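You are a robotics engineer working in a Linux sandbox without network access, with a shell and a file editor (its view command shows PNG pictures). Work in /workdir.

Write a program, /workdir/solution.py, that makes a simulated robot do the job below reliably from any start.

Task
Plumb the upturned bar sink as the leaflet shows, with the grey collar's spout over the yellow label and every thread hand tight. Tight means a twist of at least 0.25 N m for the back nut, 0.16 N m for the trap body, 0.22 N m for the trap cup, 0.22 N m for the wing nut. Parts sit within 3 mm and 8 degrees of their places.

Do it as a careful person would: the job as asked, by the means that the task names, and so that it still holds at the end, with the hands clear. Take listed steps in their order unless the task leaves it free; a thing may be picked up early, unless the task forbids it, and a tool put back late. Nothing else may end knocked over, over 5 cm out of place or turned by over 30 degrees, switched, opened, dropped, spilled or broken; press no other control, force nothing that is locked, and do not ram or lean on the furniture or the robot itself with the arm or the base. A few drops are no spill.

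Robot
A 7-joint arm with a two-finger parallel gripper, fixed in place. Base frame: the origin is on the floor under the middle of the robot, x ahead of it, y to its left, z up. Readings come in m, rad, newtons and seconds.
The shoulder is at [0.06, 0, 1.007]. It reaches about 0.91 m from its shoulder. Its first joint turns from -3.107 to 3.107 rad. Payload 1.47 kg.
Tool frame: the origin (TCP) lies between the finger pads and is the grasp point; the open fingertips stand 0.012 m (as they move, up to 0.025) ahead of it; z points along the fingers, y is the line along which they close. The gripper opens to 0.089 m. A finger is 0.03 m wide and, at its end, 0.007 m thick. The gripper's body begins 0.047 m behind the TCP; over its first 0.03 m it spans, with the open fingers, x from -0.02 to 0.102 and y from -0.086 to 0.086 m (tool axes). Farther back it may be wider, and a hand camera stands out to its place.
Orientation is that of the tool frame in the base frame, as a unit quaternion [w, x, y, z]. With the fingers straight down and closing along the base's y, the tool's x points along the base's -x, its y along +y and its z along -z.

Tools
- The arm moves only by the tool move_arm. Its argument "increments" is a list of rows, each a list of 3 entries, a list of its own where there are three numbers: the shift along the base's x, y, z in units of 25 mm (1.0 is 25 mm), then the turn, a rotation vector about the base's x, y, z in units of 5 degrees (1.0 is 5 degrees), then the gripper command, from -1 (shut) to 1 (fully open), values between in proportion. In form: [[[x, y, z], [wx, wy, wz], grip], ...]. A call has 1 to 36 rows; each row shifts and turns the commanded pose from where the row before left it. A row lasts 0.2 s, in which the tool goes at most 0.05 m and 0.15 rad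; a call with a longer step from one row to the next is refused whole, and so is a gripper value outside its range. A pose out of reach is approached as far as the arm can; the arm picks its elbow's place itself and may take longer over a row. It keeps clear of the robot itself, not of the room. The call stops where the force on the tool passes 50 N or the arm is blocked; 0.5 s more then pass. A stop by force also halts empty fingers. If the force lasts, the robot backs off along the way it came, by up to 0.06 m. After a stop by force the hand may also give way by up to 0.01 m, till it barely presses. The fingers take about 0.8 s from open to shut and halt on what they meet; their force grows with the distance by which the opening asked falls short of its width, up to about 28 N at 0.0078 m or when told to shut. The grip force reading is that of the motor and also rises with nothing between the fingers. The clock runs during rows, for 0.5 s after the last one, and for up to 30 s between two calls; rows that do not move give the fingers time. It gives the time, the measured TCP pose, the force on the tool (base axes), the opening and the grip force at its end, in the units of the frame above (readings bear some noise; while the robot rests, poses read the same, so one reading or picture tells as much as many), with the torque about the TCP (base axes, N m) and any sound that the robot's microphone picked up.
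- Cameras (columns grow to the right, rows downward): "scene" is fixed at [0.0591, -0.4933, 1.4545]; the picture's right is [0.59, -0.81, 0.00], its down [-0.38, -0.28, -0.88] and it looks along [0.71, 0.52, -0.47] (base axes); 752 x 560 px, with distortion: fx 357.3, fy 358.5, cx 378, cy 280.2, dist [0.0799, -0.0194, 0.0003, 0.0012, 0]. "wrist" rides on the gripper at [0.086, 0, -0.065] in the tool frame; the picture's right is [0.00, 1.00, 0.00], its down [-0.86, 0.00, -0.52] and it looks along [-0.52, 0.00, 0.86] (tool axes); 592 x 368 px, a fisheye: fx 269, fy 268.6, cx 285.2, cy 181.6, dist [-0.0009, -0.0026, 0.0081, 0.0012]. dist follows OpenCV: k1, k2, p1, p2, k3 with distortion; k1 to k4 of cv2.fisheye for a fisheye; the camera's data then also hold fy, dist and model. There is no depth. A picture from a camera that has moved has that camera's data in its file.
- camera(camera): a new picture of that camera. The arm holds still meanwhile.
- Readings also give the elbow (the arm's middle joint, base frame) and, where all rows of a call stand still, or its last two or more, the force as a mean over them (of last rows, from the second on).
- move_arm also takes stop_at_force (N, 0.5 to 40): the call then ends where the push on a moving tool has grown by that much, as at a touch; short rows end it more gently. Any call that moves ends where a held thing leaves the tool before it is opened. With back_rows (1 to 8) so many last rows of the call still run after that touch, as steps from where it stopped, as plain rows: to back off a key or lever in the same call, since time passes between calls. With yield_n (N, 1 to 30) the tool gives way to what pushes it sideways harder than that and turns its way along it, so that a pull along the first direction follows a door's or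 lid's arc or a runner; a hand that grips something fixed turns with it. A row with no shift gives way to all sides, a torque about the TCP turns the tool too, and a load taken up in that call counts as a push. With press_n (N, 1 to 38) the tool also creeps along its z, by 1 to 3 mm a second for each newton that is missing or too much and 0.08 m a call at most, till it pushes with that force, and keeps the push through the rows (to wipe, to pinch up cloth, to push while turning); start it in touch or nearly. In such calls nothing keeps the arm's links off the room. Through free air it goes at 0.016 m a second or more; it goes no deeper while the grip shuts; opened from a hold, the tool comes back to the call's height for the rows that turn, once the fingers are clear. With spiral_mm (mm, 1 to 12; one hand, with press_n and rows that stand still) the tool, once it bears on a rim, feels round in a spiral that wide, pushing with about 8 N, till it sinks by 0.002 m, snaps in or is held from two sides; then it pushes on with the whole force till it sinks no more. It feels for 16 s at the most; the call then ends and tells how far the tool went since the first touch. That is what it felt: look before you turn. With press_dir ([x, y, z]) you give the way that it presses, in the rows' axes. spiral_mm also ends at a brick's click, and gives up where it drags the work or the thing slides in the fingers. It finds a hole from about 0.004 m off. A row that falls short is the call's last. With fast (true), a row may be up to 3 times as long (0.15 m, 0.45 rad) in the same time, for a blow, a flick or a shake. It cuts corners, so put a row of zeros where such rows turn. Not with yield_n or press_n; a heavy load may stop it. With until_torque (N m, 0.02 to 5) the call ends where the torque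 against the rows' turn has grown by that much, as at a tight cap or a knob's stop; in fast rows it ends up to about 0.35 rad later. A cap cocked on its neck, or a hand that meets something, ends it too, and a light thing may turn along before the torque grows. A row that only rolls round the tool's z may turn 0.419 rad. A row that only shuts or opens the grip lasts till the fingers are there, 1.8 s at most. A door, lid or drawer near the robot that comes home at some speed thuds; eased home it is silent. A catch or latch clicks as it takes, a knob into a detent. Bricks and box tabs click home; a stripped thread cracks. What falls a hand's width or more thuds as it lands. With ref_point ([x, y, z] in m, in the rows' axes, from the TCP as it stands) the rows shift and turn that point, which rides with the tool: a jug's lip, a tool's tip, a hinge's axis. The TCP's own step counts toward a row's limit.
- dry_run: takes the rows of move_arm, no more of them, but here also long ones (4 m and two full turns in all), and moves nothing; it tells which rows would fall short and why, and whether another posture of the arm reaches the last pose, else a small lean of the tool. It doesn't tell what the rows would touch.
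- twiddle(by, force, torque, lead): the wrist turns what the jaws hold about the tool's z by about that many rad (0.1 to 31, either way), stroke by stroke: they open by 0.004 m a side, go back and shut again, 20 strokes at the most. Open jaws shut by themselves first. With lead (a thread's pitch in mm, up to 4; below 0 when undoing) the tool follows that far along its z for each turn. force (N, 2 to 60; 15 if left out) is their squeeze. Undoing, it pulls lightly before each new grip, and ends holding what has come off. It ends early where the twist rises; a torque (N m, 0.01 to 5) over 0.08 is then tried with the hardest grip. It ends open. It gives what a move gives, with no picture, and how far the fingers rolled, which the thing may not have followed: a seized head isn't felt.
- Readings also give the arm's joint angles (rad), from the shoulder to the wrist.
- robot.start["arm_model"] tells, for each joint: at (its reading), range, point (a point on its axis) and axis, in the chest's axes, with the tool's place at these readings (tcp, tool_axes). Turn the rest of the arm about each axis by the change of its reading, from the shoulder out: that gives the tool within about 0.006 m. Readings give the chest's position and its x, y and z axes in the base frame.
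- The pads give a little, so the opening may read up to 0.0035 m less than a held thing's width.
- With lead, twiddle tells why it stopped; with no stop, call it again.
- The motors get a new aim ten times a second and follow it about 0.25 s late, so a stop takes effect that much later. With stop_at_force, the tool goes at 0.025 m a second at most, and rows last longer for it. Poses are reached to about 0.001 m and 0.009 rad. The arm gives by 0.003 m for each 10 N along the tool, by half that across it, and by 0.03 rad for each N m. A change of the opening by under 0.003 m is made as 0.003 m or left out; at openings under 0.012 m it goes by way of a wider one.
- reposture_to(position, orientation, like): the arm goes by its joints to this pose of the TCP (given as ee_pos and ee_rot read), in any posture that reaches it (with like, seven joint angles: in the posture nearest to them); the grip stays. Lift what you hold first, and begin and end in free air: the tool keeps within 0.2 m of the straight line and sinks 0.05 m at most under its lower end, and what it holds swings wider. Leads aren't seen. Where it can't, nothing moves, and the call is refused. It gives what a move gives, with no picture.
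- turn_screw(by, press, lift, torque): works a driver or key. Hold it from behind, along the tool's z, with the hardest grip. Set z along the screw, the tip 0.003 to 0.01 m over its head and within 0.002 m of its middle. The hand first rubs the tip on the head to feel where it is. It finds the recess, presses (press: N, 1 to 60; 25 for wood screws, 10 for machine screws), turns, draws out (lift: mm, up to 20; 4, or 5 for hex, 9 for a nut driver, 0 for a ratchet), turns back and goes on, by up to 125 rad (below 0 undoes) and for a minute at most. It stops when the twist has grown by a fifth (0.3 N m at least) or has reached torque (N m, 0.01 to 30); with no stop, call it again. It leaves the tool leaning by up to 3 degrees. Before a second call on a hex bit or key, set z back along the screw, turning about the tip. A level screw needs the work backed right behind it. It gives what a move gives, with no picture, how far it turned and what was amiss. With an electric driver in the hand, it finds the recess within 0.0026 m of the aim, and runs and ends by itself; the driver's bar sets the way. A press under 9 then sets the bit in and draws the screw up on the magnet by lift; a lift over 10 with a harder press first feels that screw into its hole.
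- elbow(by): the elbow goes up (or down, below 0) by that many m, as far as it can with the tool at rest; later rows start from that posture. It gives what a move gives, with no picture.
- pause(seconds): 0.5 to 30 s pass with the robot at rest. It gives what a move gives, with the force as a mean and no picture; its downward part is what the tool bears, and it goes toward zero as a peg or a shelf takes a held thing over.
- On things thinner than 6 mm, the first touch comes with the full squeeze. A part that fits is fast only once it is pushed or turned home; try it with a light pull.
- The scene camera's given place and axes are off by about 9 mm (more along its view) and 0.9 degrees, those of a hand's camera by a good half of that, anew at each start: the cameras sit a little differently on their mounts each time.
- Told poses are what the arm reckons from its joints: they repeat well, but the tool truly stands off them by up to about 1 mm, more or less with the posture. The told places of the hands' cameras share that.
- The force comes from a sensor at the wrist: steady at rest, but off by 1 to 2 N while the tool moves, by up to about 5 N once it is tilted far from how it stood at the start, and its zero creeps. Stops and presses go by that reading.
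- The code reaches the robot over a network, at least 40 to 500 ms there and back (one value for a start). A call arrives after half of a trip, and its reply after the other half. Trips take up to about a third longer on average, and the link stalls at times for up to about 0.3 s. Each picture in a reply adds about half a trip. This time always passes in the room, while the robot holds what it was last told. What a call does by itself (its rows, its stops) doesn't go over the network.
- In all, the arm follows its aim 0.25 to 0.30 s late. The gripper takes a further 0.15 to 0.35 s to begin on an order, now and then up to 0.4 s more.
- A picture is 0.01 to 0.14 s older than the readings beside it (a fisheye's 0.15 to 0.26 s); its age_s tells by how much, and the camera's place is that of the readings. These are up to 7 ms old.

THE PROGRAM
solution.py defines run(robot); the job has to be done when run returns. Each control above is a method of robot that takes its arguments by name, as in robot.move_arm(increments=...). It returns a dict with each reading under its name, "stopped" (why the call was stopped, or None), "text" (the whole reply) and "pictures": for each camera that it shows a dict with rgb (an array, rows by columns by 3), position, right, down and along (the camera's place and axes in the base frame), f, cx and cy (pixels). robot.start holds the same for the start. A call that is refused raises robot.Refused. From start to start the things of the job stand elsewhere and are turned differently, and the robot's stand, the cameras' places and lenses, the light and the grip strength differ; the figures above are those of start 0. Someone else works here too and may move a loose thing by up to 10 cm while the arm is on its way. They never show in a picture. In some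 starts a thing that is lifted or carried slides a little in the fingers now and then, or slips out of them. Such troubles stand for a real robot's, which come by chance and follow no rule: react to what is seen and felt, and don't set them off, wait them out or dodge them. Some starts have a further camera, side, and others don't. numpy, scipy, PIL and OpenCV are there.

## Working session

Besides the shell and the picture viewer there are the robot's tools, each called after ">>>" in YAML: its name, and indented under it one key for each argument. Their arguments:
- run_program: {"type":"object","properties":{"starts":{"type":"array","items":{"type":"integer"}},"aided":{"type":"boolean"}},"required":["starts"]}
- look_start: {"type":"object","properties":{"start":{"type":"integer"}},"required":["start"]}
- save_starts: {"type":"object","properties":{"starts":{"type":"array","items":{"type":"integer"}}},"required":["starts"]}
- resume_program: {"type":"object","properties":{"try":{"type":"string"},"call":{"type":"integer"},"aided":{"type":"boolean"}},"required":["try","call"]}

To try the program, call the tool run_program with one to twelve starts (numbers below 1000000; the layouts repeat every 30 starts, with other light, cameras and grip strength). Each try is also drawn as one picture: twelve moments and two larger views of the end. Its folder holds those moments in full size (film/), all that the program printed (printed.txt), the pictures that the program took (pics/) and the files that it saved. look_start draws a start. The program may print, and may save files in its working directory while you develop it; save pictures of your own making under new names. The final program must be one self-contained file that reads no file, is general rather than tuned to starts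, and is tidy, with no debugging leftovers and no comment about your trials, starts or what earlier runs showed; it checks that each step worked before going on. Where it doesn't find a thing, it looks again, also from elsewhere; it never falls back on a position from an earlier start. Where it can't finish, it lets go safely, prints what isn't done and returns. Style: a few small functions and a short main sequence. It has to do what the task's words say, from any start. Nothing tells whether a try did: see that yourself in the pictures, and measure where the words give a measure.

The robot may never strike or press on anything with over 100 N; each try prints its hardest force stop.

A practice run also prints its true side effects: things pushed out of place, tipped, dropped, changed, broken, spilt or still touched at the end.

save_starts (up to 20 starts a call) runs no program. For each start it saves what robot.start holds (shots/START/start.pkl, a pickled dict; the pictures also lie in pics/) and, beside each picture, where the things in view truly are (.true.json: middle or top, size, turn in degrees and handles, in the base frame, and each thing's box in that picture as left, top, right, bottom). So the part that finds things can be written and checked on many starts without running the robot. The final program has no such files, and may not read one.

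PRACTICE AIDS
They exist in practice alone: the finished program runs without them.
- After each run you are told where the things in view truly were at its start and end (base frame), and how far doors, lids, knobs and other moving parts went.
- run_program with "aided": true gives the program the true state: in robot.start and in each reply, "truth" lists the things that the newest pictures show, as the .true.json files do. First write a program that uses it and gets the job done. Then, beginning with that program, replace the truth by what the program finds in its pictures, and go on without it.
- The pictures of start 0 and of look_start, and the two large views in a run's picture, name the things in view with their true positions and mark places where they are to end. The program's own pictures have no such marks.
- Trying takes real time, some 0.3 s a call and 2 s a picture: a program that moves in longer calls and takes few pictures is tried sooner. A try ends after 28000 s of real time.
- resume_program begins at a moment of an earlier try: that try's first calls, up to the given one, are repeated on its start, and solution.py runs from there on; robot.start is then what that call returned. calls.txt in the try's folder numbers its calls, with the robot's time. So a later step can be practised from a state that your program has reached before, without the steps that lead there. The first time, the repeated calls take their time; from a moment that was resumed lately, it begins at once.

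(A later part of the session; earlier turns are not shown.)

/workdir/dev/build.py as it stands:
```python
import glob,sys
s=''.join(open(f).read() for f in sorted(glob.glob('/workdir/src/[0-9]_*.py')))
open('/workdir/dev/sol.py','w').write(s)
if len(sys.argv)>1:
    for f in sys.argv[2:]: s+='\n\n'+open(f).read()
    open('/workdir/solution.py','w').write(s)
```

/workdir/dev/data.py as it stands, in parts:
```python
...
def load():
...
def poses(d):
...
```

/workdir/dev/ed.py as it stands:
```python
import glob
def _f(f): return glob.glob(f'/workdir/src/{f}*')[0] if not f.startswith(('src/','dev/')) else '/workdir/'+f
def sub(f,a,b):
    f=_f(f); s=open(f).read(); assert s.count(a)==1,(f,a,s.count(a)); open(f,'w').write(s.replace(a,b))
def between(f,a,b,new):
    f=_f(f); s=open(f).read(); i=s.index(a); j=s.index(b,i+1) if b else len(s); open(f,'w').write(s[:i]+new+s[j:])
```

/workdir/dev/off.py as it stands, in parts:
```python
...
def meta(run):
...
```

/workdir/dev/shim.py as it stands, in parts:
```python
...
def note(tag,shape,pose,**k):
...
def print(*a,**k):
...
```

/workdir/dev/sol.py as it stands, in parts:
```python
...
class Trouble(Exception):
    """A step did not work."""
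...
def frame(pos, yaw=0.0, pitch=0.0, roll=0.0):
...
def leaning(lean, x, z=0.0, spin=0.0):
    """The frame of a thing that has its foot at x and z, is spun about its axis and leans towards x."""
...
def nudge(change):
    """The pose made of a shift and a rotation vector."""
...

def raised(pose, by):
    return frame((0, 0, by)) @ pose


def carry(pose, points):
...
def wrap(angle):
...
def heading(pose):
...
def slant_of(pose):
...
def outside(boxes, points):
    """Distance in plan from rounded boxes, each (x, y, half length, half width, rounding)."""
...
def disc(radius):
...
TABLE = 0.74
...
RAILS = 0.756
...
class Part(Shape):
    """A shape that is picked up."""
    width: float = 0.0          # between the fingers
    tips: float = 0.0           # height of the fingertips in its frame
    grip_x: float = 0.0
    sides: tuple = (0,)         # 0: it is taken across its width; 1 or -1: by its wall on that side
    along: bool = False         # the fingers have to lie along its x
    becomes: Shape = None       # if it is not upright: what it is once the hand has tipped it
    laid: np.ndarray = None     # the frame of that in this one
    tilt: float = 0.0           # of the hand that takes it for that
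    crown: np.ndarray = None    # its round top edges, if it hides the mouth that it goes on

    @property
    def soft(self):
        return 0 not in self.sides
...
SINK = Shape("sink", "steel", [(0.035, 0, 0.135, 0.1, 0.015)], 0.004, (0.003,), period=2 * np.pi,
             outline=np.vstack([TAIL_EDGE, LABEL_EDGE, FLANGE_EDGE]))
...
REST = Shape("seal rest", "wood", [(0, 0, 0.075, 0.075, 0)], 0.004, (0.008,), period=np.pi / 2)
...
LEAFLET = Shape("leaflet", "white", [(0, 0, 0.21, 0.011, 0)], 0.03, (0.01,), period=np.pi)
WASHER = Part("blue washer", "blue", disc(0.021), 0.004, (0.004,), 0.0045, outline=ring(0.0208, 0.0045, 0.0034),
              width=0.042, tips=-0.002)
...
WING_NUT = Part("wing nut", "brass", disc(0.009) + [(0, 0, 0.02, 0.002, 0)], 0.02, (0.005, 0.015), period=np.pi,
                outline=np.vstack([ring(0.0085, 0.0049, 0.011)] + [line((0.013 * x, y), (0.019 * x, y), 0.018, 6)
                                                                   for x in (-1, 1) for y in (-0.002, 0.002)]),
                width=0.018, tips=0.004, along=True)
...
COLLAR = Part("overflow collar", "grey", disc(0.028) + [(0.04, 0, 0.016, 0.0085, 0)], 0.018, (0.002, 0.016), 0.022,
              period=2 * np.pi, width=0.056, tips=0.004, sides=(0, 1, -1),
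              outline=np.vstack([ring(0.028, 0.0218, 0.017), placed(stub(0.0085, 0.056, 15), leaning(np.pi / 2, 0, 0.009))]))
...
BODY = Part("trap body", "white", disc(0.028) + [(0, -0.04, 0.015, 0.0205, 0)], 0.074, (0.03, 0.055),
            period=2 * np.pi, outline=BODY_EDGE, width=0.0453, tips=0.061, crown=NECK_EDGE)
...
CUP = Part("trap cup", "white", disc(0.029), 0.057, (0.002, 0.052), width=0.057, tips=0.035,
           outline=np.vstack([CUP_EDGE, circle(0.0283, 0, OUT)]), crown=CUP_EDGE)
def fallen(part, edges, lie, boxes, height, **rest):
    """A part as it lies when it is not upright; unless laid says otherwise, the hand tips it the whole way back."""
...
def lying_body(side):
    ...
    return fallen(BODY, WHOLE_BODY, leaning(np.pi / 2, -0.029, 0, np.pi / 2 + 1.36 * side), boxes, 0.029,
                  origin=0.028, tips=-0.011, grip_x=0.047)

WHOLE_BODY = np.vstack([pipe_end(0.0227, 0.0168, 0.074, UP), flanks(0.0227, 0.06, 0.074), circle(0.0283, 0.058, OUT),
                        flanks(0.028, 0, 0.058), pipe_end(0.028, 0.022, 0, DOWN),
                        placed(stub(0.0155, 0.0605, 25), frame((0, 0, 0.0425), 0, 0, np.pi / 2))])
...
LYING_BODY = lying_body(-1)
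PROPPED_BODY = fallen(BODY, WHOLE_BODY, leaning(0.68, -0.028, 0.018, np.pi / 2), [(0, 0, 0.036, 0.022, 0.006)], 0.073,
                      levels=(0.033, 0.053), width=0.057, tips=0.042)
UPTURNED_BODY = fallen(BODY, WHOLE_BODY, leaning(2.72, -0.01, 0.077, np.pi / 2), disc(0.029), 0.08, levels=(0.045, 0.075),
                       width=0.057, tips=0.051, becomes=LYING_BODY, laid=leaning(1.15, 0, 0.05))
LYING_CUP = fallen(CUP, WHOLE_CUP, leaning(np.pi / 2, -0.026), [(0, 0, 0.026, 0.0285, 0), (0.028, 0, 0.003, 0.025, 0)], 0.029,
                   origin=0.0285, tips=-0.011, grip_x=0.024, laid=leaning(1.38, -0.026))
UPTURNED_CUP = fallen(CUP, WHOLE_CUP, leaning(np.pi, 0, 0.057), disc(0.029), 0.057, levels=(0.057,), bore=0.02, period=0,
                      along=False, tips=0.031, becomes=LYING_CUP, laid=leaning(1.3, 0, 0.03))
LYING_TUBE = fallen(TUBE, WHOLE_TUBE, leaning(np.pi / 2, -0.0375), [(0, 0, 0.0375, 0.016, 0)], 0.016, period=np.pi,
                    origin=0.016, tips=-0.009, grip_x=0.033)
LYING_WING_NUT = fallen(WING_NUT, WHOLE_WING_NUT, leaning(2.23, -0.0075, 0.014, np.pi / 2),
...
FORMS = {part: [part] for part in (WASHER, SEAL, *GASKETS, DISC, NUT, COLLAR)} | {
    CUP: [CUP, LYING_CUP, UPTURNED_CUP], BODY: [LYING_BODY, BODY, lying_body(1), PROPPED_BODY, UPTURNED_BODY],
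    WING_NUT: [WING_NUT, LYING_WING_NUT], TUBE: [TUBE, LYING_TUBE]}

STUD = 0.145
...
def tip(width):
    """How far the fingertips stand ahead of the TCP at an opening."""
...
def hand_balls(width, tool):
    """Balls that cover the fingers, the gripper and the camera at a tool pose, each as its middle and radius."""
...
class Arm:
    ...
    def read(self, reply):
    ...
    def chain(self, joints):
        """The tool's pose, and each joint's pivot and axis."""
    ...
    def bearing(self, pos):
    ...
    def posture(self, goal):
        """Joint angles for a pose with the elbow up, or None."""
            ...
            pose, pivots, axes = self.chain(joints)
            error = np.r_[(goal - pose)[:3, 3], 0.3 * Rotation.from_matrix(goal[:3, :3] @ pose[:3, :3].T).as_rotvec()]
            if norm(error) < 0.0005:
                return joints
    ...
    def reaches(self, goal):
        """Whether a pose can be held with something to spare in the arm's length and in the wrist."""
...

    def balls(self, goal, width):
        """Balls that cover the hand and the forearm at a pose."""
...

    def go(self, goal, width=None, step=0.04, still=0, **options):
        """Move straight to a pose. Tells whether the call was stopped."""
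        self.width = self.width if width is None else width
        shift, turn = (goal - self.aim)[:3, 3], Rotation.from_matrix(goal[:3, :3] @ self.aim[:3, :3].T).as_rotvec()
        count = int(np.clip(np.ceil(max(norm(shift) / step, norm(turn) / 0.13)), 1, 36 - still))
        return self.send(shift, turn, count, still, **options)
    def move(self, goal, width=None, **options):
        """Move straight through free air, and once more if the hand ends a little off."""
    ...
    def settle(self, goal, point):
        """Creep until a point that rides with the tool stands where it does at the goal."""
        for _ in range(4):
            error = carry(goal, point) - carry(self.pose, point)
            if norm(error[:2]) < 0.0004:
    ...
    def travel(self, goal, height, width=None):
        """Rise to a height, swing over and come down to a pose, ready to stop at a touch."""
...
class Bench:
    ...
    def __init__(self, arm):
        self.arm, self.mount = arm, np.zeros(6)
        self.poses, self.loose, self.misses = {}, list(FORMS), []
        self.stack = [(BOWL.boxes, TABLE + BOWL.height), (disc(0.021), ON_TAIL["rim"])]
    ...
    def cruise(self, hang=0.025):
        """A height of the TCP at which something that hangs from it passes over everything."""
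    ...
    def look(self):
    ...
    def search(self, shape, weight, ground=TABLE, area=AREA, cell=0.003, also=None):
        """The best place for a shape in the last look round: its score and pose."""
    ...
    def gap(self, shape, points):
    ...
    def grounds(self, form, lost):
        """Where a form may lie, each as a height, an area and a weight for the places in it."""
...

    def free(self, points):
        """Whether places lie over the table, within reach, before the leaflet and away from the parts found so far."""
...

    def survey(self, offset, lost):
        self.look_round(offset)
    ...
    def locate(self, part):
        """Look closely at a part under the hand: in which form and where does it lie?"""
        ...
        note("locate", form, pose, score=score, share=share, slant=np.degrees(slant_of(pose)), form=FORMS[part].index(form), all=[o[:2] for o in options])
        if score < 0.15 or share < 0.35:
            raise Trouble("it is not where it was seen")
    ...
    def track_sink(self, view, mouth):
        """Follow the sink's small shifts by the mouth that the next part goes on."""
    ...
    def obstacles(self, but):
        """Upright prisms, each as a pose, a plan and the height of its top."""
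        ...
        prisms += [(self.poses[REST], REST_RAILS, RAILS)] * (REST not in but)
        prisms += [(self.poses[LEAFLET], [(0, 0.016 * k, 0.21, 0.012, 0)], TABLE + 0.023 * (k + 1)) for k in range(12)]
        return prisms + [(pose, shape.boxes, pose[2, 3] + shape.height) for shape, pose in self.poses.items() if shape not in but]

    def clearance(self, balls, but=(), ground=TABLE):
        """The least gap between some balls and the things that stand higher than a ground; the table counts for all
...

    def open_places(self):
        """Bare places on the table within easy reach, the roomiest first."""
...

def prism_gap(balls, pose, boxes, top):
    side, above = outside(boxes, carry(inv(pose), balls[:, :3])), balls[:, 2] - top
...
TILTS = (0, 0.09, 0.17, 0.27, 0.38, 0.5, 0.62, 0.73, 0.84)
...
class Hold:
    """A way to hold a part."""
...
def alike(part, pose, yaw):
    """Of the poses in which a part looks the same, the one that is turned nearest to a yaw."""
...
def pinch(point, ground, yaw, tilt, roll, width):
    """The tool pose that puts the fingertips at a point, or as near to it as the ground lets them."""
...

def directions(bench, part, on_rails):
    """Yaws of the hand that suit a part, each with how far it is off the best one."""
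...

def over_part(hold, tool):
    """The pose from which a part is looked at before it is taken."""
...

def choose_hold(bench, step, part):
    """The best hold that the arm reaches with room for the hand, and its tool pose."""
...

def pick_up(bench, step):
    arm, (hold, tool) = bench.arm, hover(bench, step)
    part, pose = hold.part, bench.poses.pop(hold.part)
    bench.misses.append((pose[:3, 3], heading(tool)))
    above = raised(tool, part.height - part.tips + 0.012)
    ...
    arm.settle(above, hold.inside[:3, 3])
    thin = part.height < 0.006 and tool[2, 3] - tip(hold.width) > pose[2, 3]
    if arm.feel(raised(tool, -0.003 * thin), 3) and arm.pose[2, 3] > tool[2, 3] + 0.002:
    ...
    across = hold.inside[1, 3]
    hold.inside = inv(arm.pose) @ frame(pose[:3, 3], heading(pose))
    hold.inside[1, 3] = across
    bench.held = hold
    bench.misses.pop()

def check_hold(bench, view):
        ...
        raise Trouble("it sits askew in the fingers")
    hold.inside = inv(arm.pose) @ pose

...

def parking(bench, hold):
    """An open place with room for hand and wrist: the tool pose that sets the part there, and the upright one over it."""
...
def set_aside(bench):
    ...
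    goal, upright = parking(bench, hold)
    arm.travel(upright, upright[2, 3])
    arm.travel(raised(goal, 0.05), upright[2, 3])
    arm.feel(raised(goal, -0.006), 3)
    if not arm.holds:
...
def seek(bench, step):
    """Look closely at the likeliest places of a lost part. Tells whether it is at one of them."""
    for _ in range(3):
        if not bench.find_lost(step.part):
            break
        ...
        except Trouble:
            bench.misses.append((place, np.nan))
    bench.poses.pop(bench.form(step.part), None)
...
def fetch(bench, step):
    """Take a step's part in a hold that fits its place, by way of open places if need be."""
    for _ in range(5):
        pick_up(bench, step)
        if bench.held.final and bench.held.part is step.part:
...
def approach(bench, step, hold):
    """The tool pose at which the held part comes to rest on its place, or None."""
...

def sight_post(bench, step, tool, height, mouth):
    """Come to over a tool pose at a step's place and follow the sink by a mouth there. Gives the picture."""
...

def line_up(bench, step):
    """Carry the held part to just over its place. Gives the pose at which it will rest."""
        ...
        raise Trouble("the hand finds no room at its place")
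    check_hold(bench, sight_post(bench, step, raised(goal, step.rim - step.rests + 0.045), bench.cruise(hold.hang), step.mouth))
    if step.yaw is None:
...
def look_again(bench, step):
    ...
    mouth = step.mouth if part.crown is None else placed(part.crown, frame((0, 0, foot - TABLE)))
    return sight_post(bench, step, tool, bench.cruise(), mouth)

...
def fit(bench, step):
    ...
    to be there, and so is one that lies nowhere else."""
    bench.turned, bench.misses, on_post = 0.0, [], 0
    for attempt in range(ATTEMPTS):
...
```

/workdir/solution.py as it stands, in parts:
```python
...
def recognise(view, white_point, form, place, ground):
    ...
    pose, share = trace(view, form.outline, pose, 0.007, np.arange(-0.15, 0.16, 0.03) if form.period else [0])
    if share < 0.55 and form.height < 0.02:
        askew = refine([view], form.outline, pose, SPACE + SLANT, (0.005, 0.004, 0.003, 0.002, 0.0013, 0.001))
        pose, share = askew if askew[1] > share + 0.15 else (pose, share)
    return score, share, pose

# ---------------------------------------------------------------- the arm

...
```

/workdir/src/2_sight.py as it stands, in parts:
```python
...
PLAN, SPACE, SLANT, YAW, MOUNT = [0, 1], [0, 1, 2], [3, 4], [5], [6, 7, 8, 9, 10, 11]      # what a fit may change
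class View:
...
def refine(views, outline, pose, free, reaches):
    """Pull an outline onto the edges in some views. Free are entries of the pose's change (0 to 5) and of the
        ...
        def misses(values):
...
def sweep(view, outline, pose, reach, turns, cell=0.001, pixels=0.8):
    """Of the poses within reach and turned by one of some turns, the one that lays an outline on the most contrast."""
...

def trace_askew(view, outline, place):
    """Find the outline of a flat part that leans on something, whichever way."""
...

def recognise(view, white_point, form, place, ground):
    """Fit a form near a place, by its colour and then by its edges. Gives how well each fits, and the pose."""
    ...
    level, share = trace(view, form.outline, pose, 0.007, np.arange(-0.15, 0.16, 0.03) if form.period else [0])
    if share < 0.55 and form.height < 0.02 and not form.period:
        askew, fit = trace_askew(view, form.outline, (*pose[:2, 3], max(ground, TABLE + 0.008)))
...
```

View /tmp/a.png

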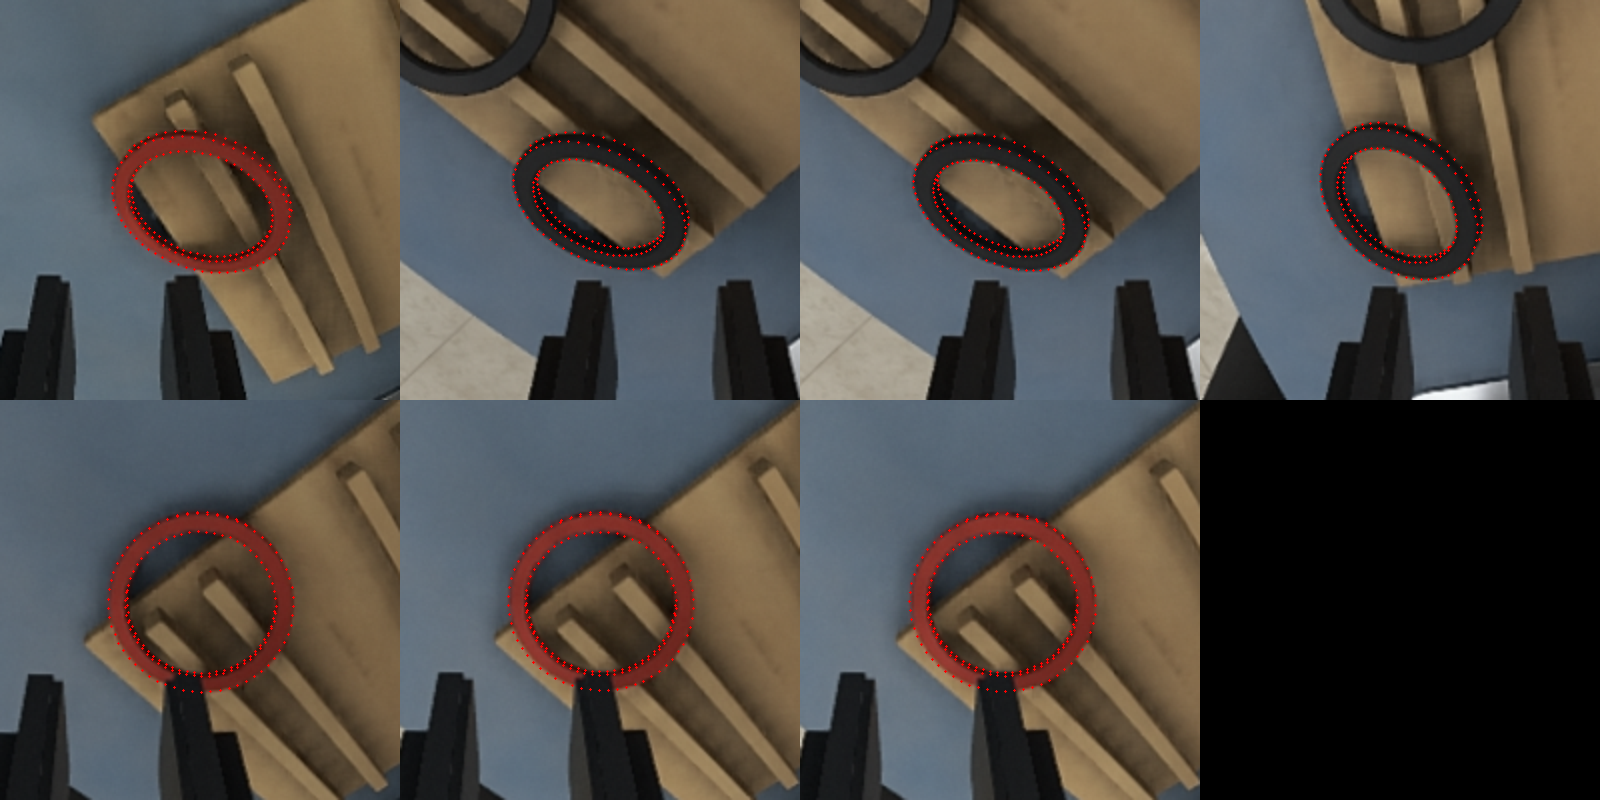

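```bash
cd /workdir/dev; cat > t18.py <<'E'
import glob,pickle,numpy as np
for d in sorted(glob.glob('/workdir/runs/0[34]*')):
    if int(d.split('/')[-1][:3]) not in (32,34,37,39,40): continue
    try: M=pickle.load(open(d+'/meta.pkl','rb'))
    except: continue
    last={}; touched=set(); out=[]
    for m in M:
        if m['held']: touched.add(m['held'][0].split()[-1])
        for t in m['truth']:
            k=t['name']
            if k=='black gasket' or k.split()[-1] in touched: continue
            c=np.array(t['centre'])
            if k in last and np.linalg.norm(c-last[k][0])>0.012: out.append(f"{k} {np.round(100*(c-last[k][0]),1)} n={last[k][1]}..{m['n']} {m['who'][:22]}")
            last[k]=(c,m['n'])
    print(d.split('/')[-1],M[-1]['n'],' | '.join(out)[:230])
E
python3 t18.py
```

```text
032_start102 596 clamp disc [ 1.3 -7.2  0. ] n=82..90 recover>survey
032_start108 572 
032_start110 218 
032_start115 125 
032_start117 118 
032_start90 186 
032_start91 585 
032_start94 642 
034_start120 683 
034_start121 697 clamp disc [-5.6 -8.3  0. ] n=76..81 pick_up>pick_up>hover
034_start124 570 
034_start132 620 bar sink [-1.   8.2  0. ] n=278..285 pick_up>pick_up>hover | red seal [-0.5  4.3  0. ] n=278..285 pick_up>pick_up>hover | seal rest [-0.5  4.4  0. ] n=278..285 pick_up>pick_up>hover
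034_start138 666 
034_start145 462 
037_start150 512 wing nut [-4.3  3.8  0. ] n=145..152 survey
037_start151 792 
037_start152 351 
037_start153 472 
037_start154 407 clamp disc [-1.6  5.7  0. ] n=72..79 pick_up>pick_up>hover
037_start155 363 
039_start186 701 
039_start187 696 
039_start188 167 
039_start189 675 
039_start190 469 
039_start191 695 
040_start192 748 
040_start193 882 
040_start194 566 
040_start195 282 
040_start196 591 
040_start218 755 
```

```bash
cd /workdir/dev; python3 lg.py 034_start132 274 286 | cut -c1-190
```

```text
274 tighten>stroke>roll [.477 .0843 .7962] y-1.47 t0 j1.25 F[.8 .3 .2] T.05 o.014 g1.7
275 tighten>stroke>roll [.477 .0841 .7963] y-1.50 t0 j1.27 F[.5 -.1 .1] T.06 o.014 g2.0
276 tighten>stroke>roll [.4769 .0843 .7963] y-1.51 t0 j1.28 F[.3 -.3 -.1] T.45 o.0135 g15.7 STOP row 3: torque
## stroke wing nut turned=35.0 twist=.45
277 tighten>roll [.477 .0839 .7961] y-1.23 t0 j1.05 F[.5 -.2 .1] T.0 o.0132 g.1 STOP row 1: the held thing left the tool
278 note camera
## fitted wing nut  bar sink [.477 .195 .818] -90.0 0 | wing nut [.477 .085 .767] 108.0 0 t=392.1 n=278
279 pick_up>pick_up>hover>travel [.4771 .0841 .9612] y-1.23 t0 j1.14 F[.1 -.5 .0] T.01 o.0132 g.0
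280 pick_up>pick_up>hover>travel rep [.4558 .3959 .961] y1.67 t0 j-.88 F[.3 -.1 -.1] T.0 o.0127 g.0
281 pick_up>pick_up>hover>travel [.4827 .4229 .9601] y1.67 t0 j-.89 F[.1 .0 .0] T.01 o.0683 g.0
282 pick_up>pick_up>hover>travel [.4829 .4253 .8312] y1.67 t0 j-.88 F[-.2 2.9 2.2] T-.12 o.0683 g.4
283 pick_up>pick_up>hover>travel [.4827 .4252 .8315] y1.67 t0 j-.88 F[.7 6.6 2.9] T-.22 o.0683 g.3
284 pick_up>pick_up>hover>travel [.4825 .4221 .83] y1.67 t0 j-.87 F[.1 4.2 2.8] T-.15 o.0683 g.9
285 pick_up>pick_up>hover camera
## locate lower black gasket score=.09 share=.11 at [.4677 .4142 .756 ] yaw .0 ERR [ -8.3 -50.8   .5] 86.0 tilt 0
@@ lower black gasket: it is not where it was seen
286 recover>grip [.4824 .4221 .8303] y1.67 t0 j-.87 F[.3 -.1 .0] T.0 o.0805 g.1
```

```bash
cd /workdir/dev; cp -r ../src /tmp/src_040; cat > p.py <<'E'
from ed import *
# ---- model
sub('1_','''    along: bool = False         # the fingers have to lie along its x
''','''    along: bool = False         # the fingers have to lie along its x
    spare_grips: tuple = ()     # for a tight spot, each as grip_x, the hand's turn against its x, and width
''')
sub('1_','''                  origin=0.028, tips=-0.011, grip_x=0.047)''','''                  origin=0.028, tips=-0.011, grip_x=0.047, spare_grips=((-0.022, 0, 0.057), (0.008, np.pi / 2, 0.074)))''')
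sub('1_','''LYING_CUP = fallen(''','''HEADSTANDING_BODY = fallen(BODY, WHOLE_BODY, leaning(np.pi, 0, 0.074), disc(0.029), 0.074, levels=(0.045, 0.074), width=0.057,
                           tips=0.053, spare_grips=((0, np.pi / 2, 0.057),), becomes=LYING_BODY, laid=leaning(1.3, 0, 0.045))
LYING_CUP = fallen(''')
sub('1_','''                   origin=0.0285, tips=-0.011, grip_x=0.024, laid=leaning(1.38, -0.026))''','''                   origin=0.0285, tips=-0.011, grip_x=0.024, spare_grips=((-0.02, 0, 0.057), (0.0025, np.pi / 2, 0.057)),
                   laid=leaning(1.38, -0.026))''')
sub('1_','''                    origin=0.016, tips=-0.009, grip_x=0.033)''','''                    origin=0.016, tips=-0.009, grip_x=0.033, spare_grips=((0, 0, 0.0318), (0, np.pi / 2, 0.075)))''')
sub('1_','''    CUP: [CUP, LYING_CUP, UPTURNED_CUP], BODY: [LYING_BODY, BODY, lying_body(1), PROPPED_BODY, UPTURNED_BODY],
    WING_NUT''','''    CUP: [CUP, LYING_CUP, UPTURNED_CUP],
    BODY: [LYING_BODY, BODY, lying_body(1), PROPPED_BODY, UPTURNED_BODY, HEADSTANDING_BODY],
    WING_NUT''')
# ---- sight
between('2_','def trace_askew(','def recognise(','''def trace_askew(view, outline, pose):
    """Find the outline of a flat part that leans on something, whichever way."""
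    starts = [pose @ frame((), way) @ leaning(0.4, 0, 0, -way) for way in np.arange(0, 6.2, np.pi / 4)]
    return max((refine([view], outline, sweep(view, outline, start, 0.014, [0], 0.002, 2.5), SPACE + SLANT,
                       (0.004, 0.003, 0.002, 0.0013, 0.001)) for start in starts), key=lambda option: option[1])


''')
between('2_','    if share < 0.55 and form.height',None,'''    if share < 0.55 and form.height < 0.02:
        askew, fit = trace_askew(view, form.outline, raised(pose, 0.008 * (ground < RAILS)))
        if fit > share + 0.15:
            return score, fit, askew
    return score, share, level
''')
# ---- arm
between('3_','    def balls(self','    def go(self','''    def balls(self, goal, width, joints=None):
        """Balls that cover the hand and the forearm at a pose, with the arm in about some posture."""
        pose, pivots, axes = self.chain(self.posture(goal) if joints is None else joints)
        pivots += (goal - pose)[:3, 3]
        spans = (pivots[3:5], pivots[5] + np.outer((-0.05, 0.05), axes[5]), carry(goal, [(0, 0, -0.15), (0, 0, -0.27)]))
        links = np.vstack([np.linspace(*span, 6) for span in spans])
        return np.vstack([hand_balls(width, goal), np.c_[links, np.full(len(links), 0.048)]])

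    def run(self, rows, **options):
        """Shift and turn the aim row by row. Tells whether the call was stopped."""
        grip = float(np.clip(self.width / 0.0444 - 1, -1, 1))
        increments = [[(row[:3] / 0.025).tolist(), (np.degrees(row[3:]) / 5).tolist(), grip] for row in rows]
        self.read(self.robot.move_arm(increments=increments, **options))
        for row in rows:
            self.aim = frame(self.aim[:3, 3]) @ nudge(row) @ frame(-self.aim[:3, 3]) @ self.aim
        if self.stopped or "press_n" in options:
            self.aim = self.pose
        return bool(self.stopped)

    def send(self, shift, turn, count, still=0, **options):
        return self.run([np.r_[shift, turn] / count] * count + [np.zeros(6)] * still, **options)

    def follow(self, way):
        """Move through poses that lie close together."""
        for start in range(0, len(way), 36):
            if self.run([between(*pair) for pair in zip([self.aim] + way[start:], way[start:start + 36])]):
                raise Trouble(f"a move was stopped ({self.stopped})")

''')
sub('3_','''        shift, turn = (goal - self.aim)[:3, 3], Rotation.from_matrix(goal[:3, :3] @ self.aim[:3, :3].T).as_rotvec()
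''','''        shift, turn = np.split(between(self.aim, goal), 2)
''')
sub('3_','''            error = np.r_[(goal - pose)[:3, 3], 0.3 * Rotation.from_matrix(goal[:3, :3] @ pose[:3, :3].T).as_rotvec()]
''','''            error = between(pose, goal) * (1, 1, 1, 0.3, 0.3, 0.3)
''')
sub('1_','''def raised(pose, by):''','''def between(start, end):
    """The shift and the rotation vector that lead from one pose to another."""
    return np.r_[(end - start)[:3, 3], Rotation.from_matrix(end[:3, :3] @ start[:3, :3].T).as_rotvec()]


def raised(pose, by):''')
# ---- bench
between('4_','    def free(self','    def survey(self','''    def inland(self, points):
        """How far places lie from the edge of the table."""
        sides = ConvexHull(self.bare[:, :2]).equations
        return 0.05 - (points[..., :2] @ sides[:, :2].T + sides[:, 2]).max(-1)

    def free(self, points):
        """Whether places lie over the table, within reach, before the leaflet and away from the parts found so far."""
        behind = carry(inv(self.poses[LEAFLET]), points)
        hidden = (abs(behind[..., 0]) < 0.22) & (behind[..., 1] > 0)
        taken = np.any([self.gap(shape, points) < 0.008 for shape in self.poses if shape not in (SINK, REST)], axis=0)
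        return (self.inland(points) > -0.008) & ~hidden & ~taken & (norm(points[..., :2] - self.arm.pivots[0, :2], axis=-1) < 0.9)

    def find(self, forms, trust, lost=False):
        """Note the likeliest form and place of a part, if there is one."""
        options = [(*self.search(form, lambda p: self.free(p) * trust(p) * weight(p), ground, area), form)
                   for form in forms for ground, area, weight in self.grounds(form, lost)]
        score, pose, form = max(options, key=lambda option: option[0])
        note("survey", form, pose, score=score, form=forms.index(form))
        if score > 0.15 * trust(pose[:3, 3]):
            self.poses[form] = pose

    def find_parts(self, lost):
        """Find the loose parts but a lost one. Those that had a place come first and are rather looked for there."""
        known = {part: (form, self.poses.pop(form)[:3, 3]) for part in self.loose if (form := self.form(part))}
        for part in sorted(self.loose, key=lambda part: part not in known):
            form, place = known.get(part, (FORMS[part][0], 0))
            if part is not lost:
                self.find([form], lambda p: 1 + 0.7 * (norm((p - place)[..., :2], axis=-1) < 0.012))

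    def find_lost(self, part):
        """Look for a part in every form and also on top of things, but less where it has been looked for in vain."""
        self.poses.pop(self.form(part), None)
        self.find(FORMS[part], lambda p: 0.6 ** sum(norm((p - place)[..., :2], axis=-1) < 0.03 for place in self.in_vain), True)
        return self.form(part)

''')
sub('4_','self.poses, self.loose, self.misses = {}, list(FORMS), []','''self.poses, self.loose = {}, list(FORMS)
        self.in_vain, self.missed = [], []      # places without the part of this step; places and yaws of failed grips''')
sub('4_','if score < 0.15 or share < 0.35:','if share < 0.35 or score * share < 0.06:')
sub('4_','''for k in range(12)]
''','''for k in range(12)
                   if LEAFLET not in but]
''')
between('4_','    def open_places(self','def prism_gap','''    def headroom(self, balls):
        """How far some balls have to rise to pass over the things near them. The sink gets a wide berth, as someone
        may have shifted it."""
        rises = [TABLE]
        for pose, boxes, top in self.obstacles([LEAFLET]):
            berth = 0.08 if pose is self.poses[SINK] and top > RAILS else 0.03
            rises.append(top - np.maximum(outside(boxes, carry(inv(pose), balls[:, :3])) - balls[:, 3] - berth, 0))
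        return max(np.max(top - balls[:, 2] + balls[:, 3]) for top in rises) + 0.025

    def open_places(self):
        """Bare places on the table within easy reach, the roomiest and nearest first."""
        radius = norm(self.bare[:, :2] - self.arm.pivots[0, :2], axis=-1)
        points = self.bare[(radius > 0.36) & (radius < 0.62) & (np.round(100 * self.bare[:, :2]) % 3 == 0).all(1)]
        room = np.min([outside(boxes, carry(inv(pose), points)) for pose, boxes, _ in self.obstacles(())], axis=0)
        worth = np.minimum(room, 0.12) + 0.4 * np.minimum(self.inland(points), 0.16) - 0.15 * norm(points - self.arm.pose[:3, 3], axis=1)
        return [points[i] for i in np.argsort(-worth) if room[i] > 0.06]


''')
# ---- pick
between('5_','def directions(','def over_part(','''def directions(bench, part, turn, sunk, on_rails):
    """Yaws of the hand that suit a part, each with how far it is off the best one."""
    pose, rails = bench.poses[part], heading(bench.poses[REST])
    if part.along:
        axis, skews = heading(pose) + turn, (0,) if part.becomes else (0, -0.4, 0.4, -0.8, 0.8)
    elif sunk:
        axis, skews = rails, (0, -0.12, 0.12)
    else:
        yaws = bench.arm.bearing(pose[:3, 3]) + np.arange(-2.8, 2.9, 0.2)
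        return [(yaw, 0) for yaw in yaws if not on_rails or abs(np.sin(yaw - rails)) > 0.55]
    return [(axis + flip + skew, abs(skew)) for flip, skew in product((0, np.pi), skews)]


def holds(bench, part, grip, spare):
    """The ways to take a part where it lies, each with its tool pose. If it lies askew, the hand leans with it and
    keeps away from its low side."""
    (grip_x, turn, width), lying = grip, bench.poses[part]
    level = frame(lying[:3, 3], heading(lying))
    ground, slant = level[2, 3] - part.origin, lying @ inv(level)
    on_rails = abs(ground - RAILS) < 0.001 and slant_of(lying) < 0.001
    sunk = on_rails and part is WASHER and not spare
    rolls = (0, -0.13, 0.13, -0.26, 0.26, -0.45, 0.45) if part.becomes and part.along else (0,)
    for (yaw, skew), tilt, roll, side in product(directions(bench, part, turn, sunk, on_rails), {part.tilt, *TILTS}, rolls, part.sides):
        pose = alike(part, level, yaw)
        across = frame((), yaw)[:3, 1]
        held = width / 2 - np.sqrt(part.bore ** 2 - 0.015 ** 2) if side else width
        opening = 0.05 if skew > 0.2 else held + (0.01 if side else 0.012 if part is WING_NUT else 0.015)
        point = carry(pose, (grip_x, 0, part.tips)) + side * (width - held) / 2 * across
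        tool = pinch(point, ground - 0.008 * sunk, yaw, tilt, roll, held)
        if carry(tool, (0, 0, tip(held)))[2] > point[2] + 0.008:
            continue
        final = (tilt <= 0.17 if part is WASHER else tilt == part.tilt) and skew < 0.2 and bool(side) == part.soft
        final = final and (not part.becomes or not spare and np.cos(yaw - heading(pose)) > 0)
        uphill = slant[2, :3] @ across
        cost = 2 * (not final) + abs(tilt) * (1 + 4 * part.soft) + skew + abs(roll) + 0.25 * abs(side)
        cost += 0.05 * abs(wrap(yaw - bench.arm.bearing(point))) + 8 * (-side * uphill if side else abs(uphill))
        cost += 0.2 * abs(np.sin(yaw - heading(pose))) * (part is COLLAR)
        cost += 0.5 * sum(norm(point - place) < 0.04 and np.cos(yaw - tried) > 0.8 for place, tried in bench.missed)
        yield Hold(part, inv(tool) @ pose, held, opening, final, cost), slant @ tool


''')
between('5_','def choose_hold(','def pick_up(','''def spares_spout(hold):
    """Whether the fingers keep off the spout of a part that has one."""
    tips = np.vstack([hand_balls(width, inv(hold.inside)) for width in (hold.opening, hold.width)])
    has_spout = hold.part.name in (COLLAR.name, BODY.name) and len(hold.part.boxes) > 1
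    return not has_spout or prism_gap(tips[tips[:, 3] < 0.005], np.eye(4), hold.part.boxes[-1:], 1) > 0.003


def choose_hold(bench, step, part):
    """The best hold that the arm reaches with room for the hand, and its tool pose."""
    arm, pose = bench.arm, bench.poses[part]
    ground = pose[2, 3] - part.origin
    but = (part, REST) if part.soft or slant_of(pose) else (part,)
    usual = (part.grip_x, 0, part.width)
    for spare, grip in enumerate([usual, *(part.spare_grips or [usual])]):
        rooms = [(bench.clearance(hand_balls(hold.opening, tool), but, ground), hold, tool)
                 for hold, tool in holds(bench, part, grip, spare) if spares_spout(hold)]
        for room, hold, tool in sorted(rooms, key=lambda option: option[1].cost - 50 * min(option[0], 0.012)):
            if (room > 0.002 and arm.reaches(tool) and arm.reaches(over_part(hold, tool))
                    and bench.clearance(arm.balls(tool, hold.opening), but, ground) > 0.002
                    and (part is not step.part or not hold.final or approach(bench, step, hold) is not None)):
                return hold, tool
    raise Trouble("the hand finds no room to take it")


def hover(bench, step):
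    """Choose a hold and look at the part from just above it; choose anew if it lies otherwise than was thought."""
    for _ in range(4):
        hold, tool = choose_hold(bench, step, bench.form(step.part))
        bench.arm.travel(over_part(hold, tool), bench.cruise(), hold.opening)
        bench.locate(step.part)
        if hold.part in bench.poses:
            thought = tool @ hold.inside
            pose = bench.poses[hold.part] = alike(hold.part, bench.poses[hold.part], heading(thought))
            if norm(between(thought, pose) * (0, 0, 60, 2, 2, 1)) < 0.3:
                return hold, pose @ inv(hold.inside)
    raise Trouble("it cannot be made out")


''')
sub('5_','bench.misses.append((pose[:3, 3], heading(tool)))','bench.missed.append((pose[:3, 3], heading(tool)))')
sub('5_','bench.misses.pop()','bench.missed.pop()')
sub('5_','hold.inside = inv(arm.pose) @ frame(pose[:3, 3], heading(pose))','hold.inside = inv(arm.pose) @ pose')
sub('5_','''thin = part.height < 0.006 and tool[2, 3] - tip(hold.width) > pose[2, 3]''','''thin = part.height < 0.006 and carry(inv(hold.inside), (0, 0, tip(hold.width)))[2] > 0''')
sub('5_','''def parking(bench, hold):''','''def low_way(bench, goal):
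    """Poses along the straight way to over a goal that carry the held part no higher than the things near it ask,
    or None if the arm cannot go that way."""
    arm, hold, way = bench.arm, bench.held, []
    part, shift, turns = hold.part, (goal - arm.aim)[:3, 3] * (1, 1, 0), arm.posture(goal) - arm.joints
    corners = carry(hold.inside, list(product((-part.radius, part.radius), (-part.radius, part.radius), (-part.origin, part.height))))
    turn = norm(turns[4:]) + abs(turns[0])
    for share in np.linspace(0, 1, int(max(norm(shift) / 0.025, turn / 0.12)) + 2):
        joints = arm.joints + share * turns
        pose = arm.chain(joints)[0]
        pose[:3, 3] = arm.aim[:3, 3] + share * shift
        balls = np.vstack([arm.balls(pose, hold.width, joints), np.c_[carry(pose, corners), np.zeros(8)]])
        rise = max(bench.headroom(balls), (goal - pose)[2, 3] - (1 - share) * norm(shift))
        way.append(raised(pose, rise))
        if not arm.reaches(way[-1]) or bench.clearance(balls + (0, 0, rise, 0)) < 0.002:
            return None
    return way


def bring(bench, *goals):
    """Take the hand to the last of some poses: low if it carries a part, else high and by way of them all."""
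    arm, hold = bench.arm, bench.held
    way = hold and low_way(bench, goals[-1])
    note("way", SINK, goals[-1], low=[round(p[2, 3], 3) for p in (way or [])[::4]], j=arm.joints)
    if way:
        arm.go(way[0], step=0.025)
        arm.follow(way[1:])
        note("way", SINK, goals[-1], j=arm.joints - arm.posture(goals[-1]))
        arm.move(goals[-1], stop_at_force=8)
    else:
        for goal in goals:
            arm.travel(goal, bench.cruise(hold.hang if hold else 0.025))


def parking(bench, hold):''')
sub('5_','''    arm.travel(upright, upright[2, 3])
    arm.travel(raised(goal, 0.05), upright[2, 3])
''','''    bring(bench, upright, raised(goal, 0.045))
''')
sub('5_','''    for _ in range(3):
        if not bench.find_lost''','''    for _ in range(4):
        if not bench.find_lost''')
sub('5_','bench.misses.append((place, np.nan))','bench.in_vain.append(place)')
sub('5_','''    for _ in range(5):
        pick_up''','''    for _ in range(6):
        pick_up''')
# ---- fit
between('6_','def sight_post(','def line_up(','''def sight_post(bench, step, tool, mouth):
    """Come to over a tool pose at a step's place and follow the sink by a mouth there. Gives the picture."""
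    if step.post:
        bring(bench, raised(tool, bench.cruise(0) - tool[2, 3]))
        bench.track_sink(bench.look(), mouth)
        bench.arm.move(tool, stop_at_force=8)
    else:
        bring(bench, tool @ frame((-0.05, 0, 0)))
    view = bench.look()
    bench.track_sink(view, mouth)
    return view


''')
sub('6_','step.rim - step.rests + 0.045), bench.cruise(hold.hang), step.mouth))','step.rim - step.rests + 0.045), step.mouth))')
sub('6_','return sight_post(bench, step, tool, bench.cruise(), mouth)','return sight_post(bench, step, tool, mouth)')
sub('6_','bench.turned, bench.misses, on_post = 0.0, [], 0','bench.turned, bench.in_vain, bench.missed, on_post = 0.0, [], [], 0')
E
python3 p.py && python3 build.py; cat t6.py
```

```text
# offline planner check on all layouts, from truth
import sys,pickle,time
from lay import things
from sol import *
import sol
sol.note=lambda *a,**k:None
from data import load,poses as dposes
LEAF={s%30:dposes(d)['waste leaflet'] for s,d in load().items()}
def u2(a): return np.array([np.cos(a),np.sin(a)])
class R:
    def __init__(s,st): s.start=st
def setup(s):
    st=pickle.load(open(f'/workdir/shots/{s}/start.pkl','rb')); b=Bench(Arm(R(st))); g=0
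    for t in things(s):
        c=np.array(t['centre'][:2]); y=np.radians(t['yaw']); n=t['name']
        if n=='bar sink': b.poses[SINK]=frame((*(c-0.035*u2(y)),TABLE),y)
        elif n=='overflow collar': b.poses[COLLAR]=frame((*(c+0.014*u2(y)),TABLE),y+np.pi)
        elif n=='trap body': b.poses[LYING_BODY]=frame((*(c-0.016*u2(y)-0.008*u2(y+np.pi/2)),TABLE+0.028),y+np.pi/2)
        elif n=='black gasket': b.poses[GASKETS[g]]=frame((*c,RAILS)); g+=1; rails=y
        elif n!='seal rest':
            p=next(p for p in FORMS if p.name==n); b.poses[p]=frame((*c,RAILS if p in(WASHER,SEAL) else TABLE),y*bool(p.period))
    b.poses[REST]=frame((*np.mean([b.poses[p][:2,3] for p in (SEAL,GASKETS[0],GASKETS[1])]+[b.poses[SEAL][:2,3]+0.076*u2(rails)],0),TABLE),rails)
    if s in LEAF: q=LEAF[s]; b.poses[LEAFLET]=frame((*(q[:2]-0.085*u2(q[2]+np.pi/2)),TABLE),q[2])
    else: b.poses[LEAFLET]=frame((0.95,0.2,TABLE),-np.pi/2)
    return b
if __name__=='__main__':
  print({k:np.round(v,2).tolist() for k,v in LEAF.items()})
  for s in map(int,sys.argv[1:]):
    b=setup(s); t=time.time(); o=[]
    for st in STEPS:
        p=b.form(st.part)
        if p is None: o.append('-'); continue
        try:
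            h,tool=choose_hold(b,st,p)
            room=b.clearance(b.arm.balls(tool,h.opening),(p,REST))
            o.append(f"{p.name.split()[-1][:4]}{'' if h.final else '*'}{'W' if h.width<0.014 else ''}/{np.degrees(np.arccos(min(1,-tool[2,2]))):.0f}/{room*1000:.0f}")
            if h.final and p is st.part:
                a=approach(b,st,h); o[-1]+=f">{b.clearance(b.arm.balls(raised(a,0.005),h.opening),() if st.post else (SINK,))*1000:.0f}"
        except Trouble as e: o.append(p.name+' FAIL')
        del b.poses[p]; b.stack.append(([(st.post,0,0,0,st.part.radius)],st.seat+st.part.height))
    print(s,*o,round(time.time()-t),flush=True)
```

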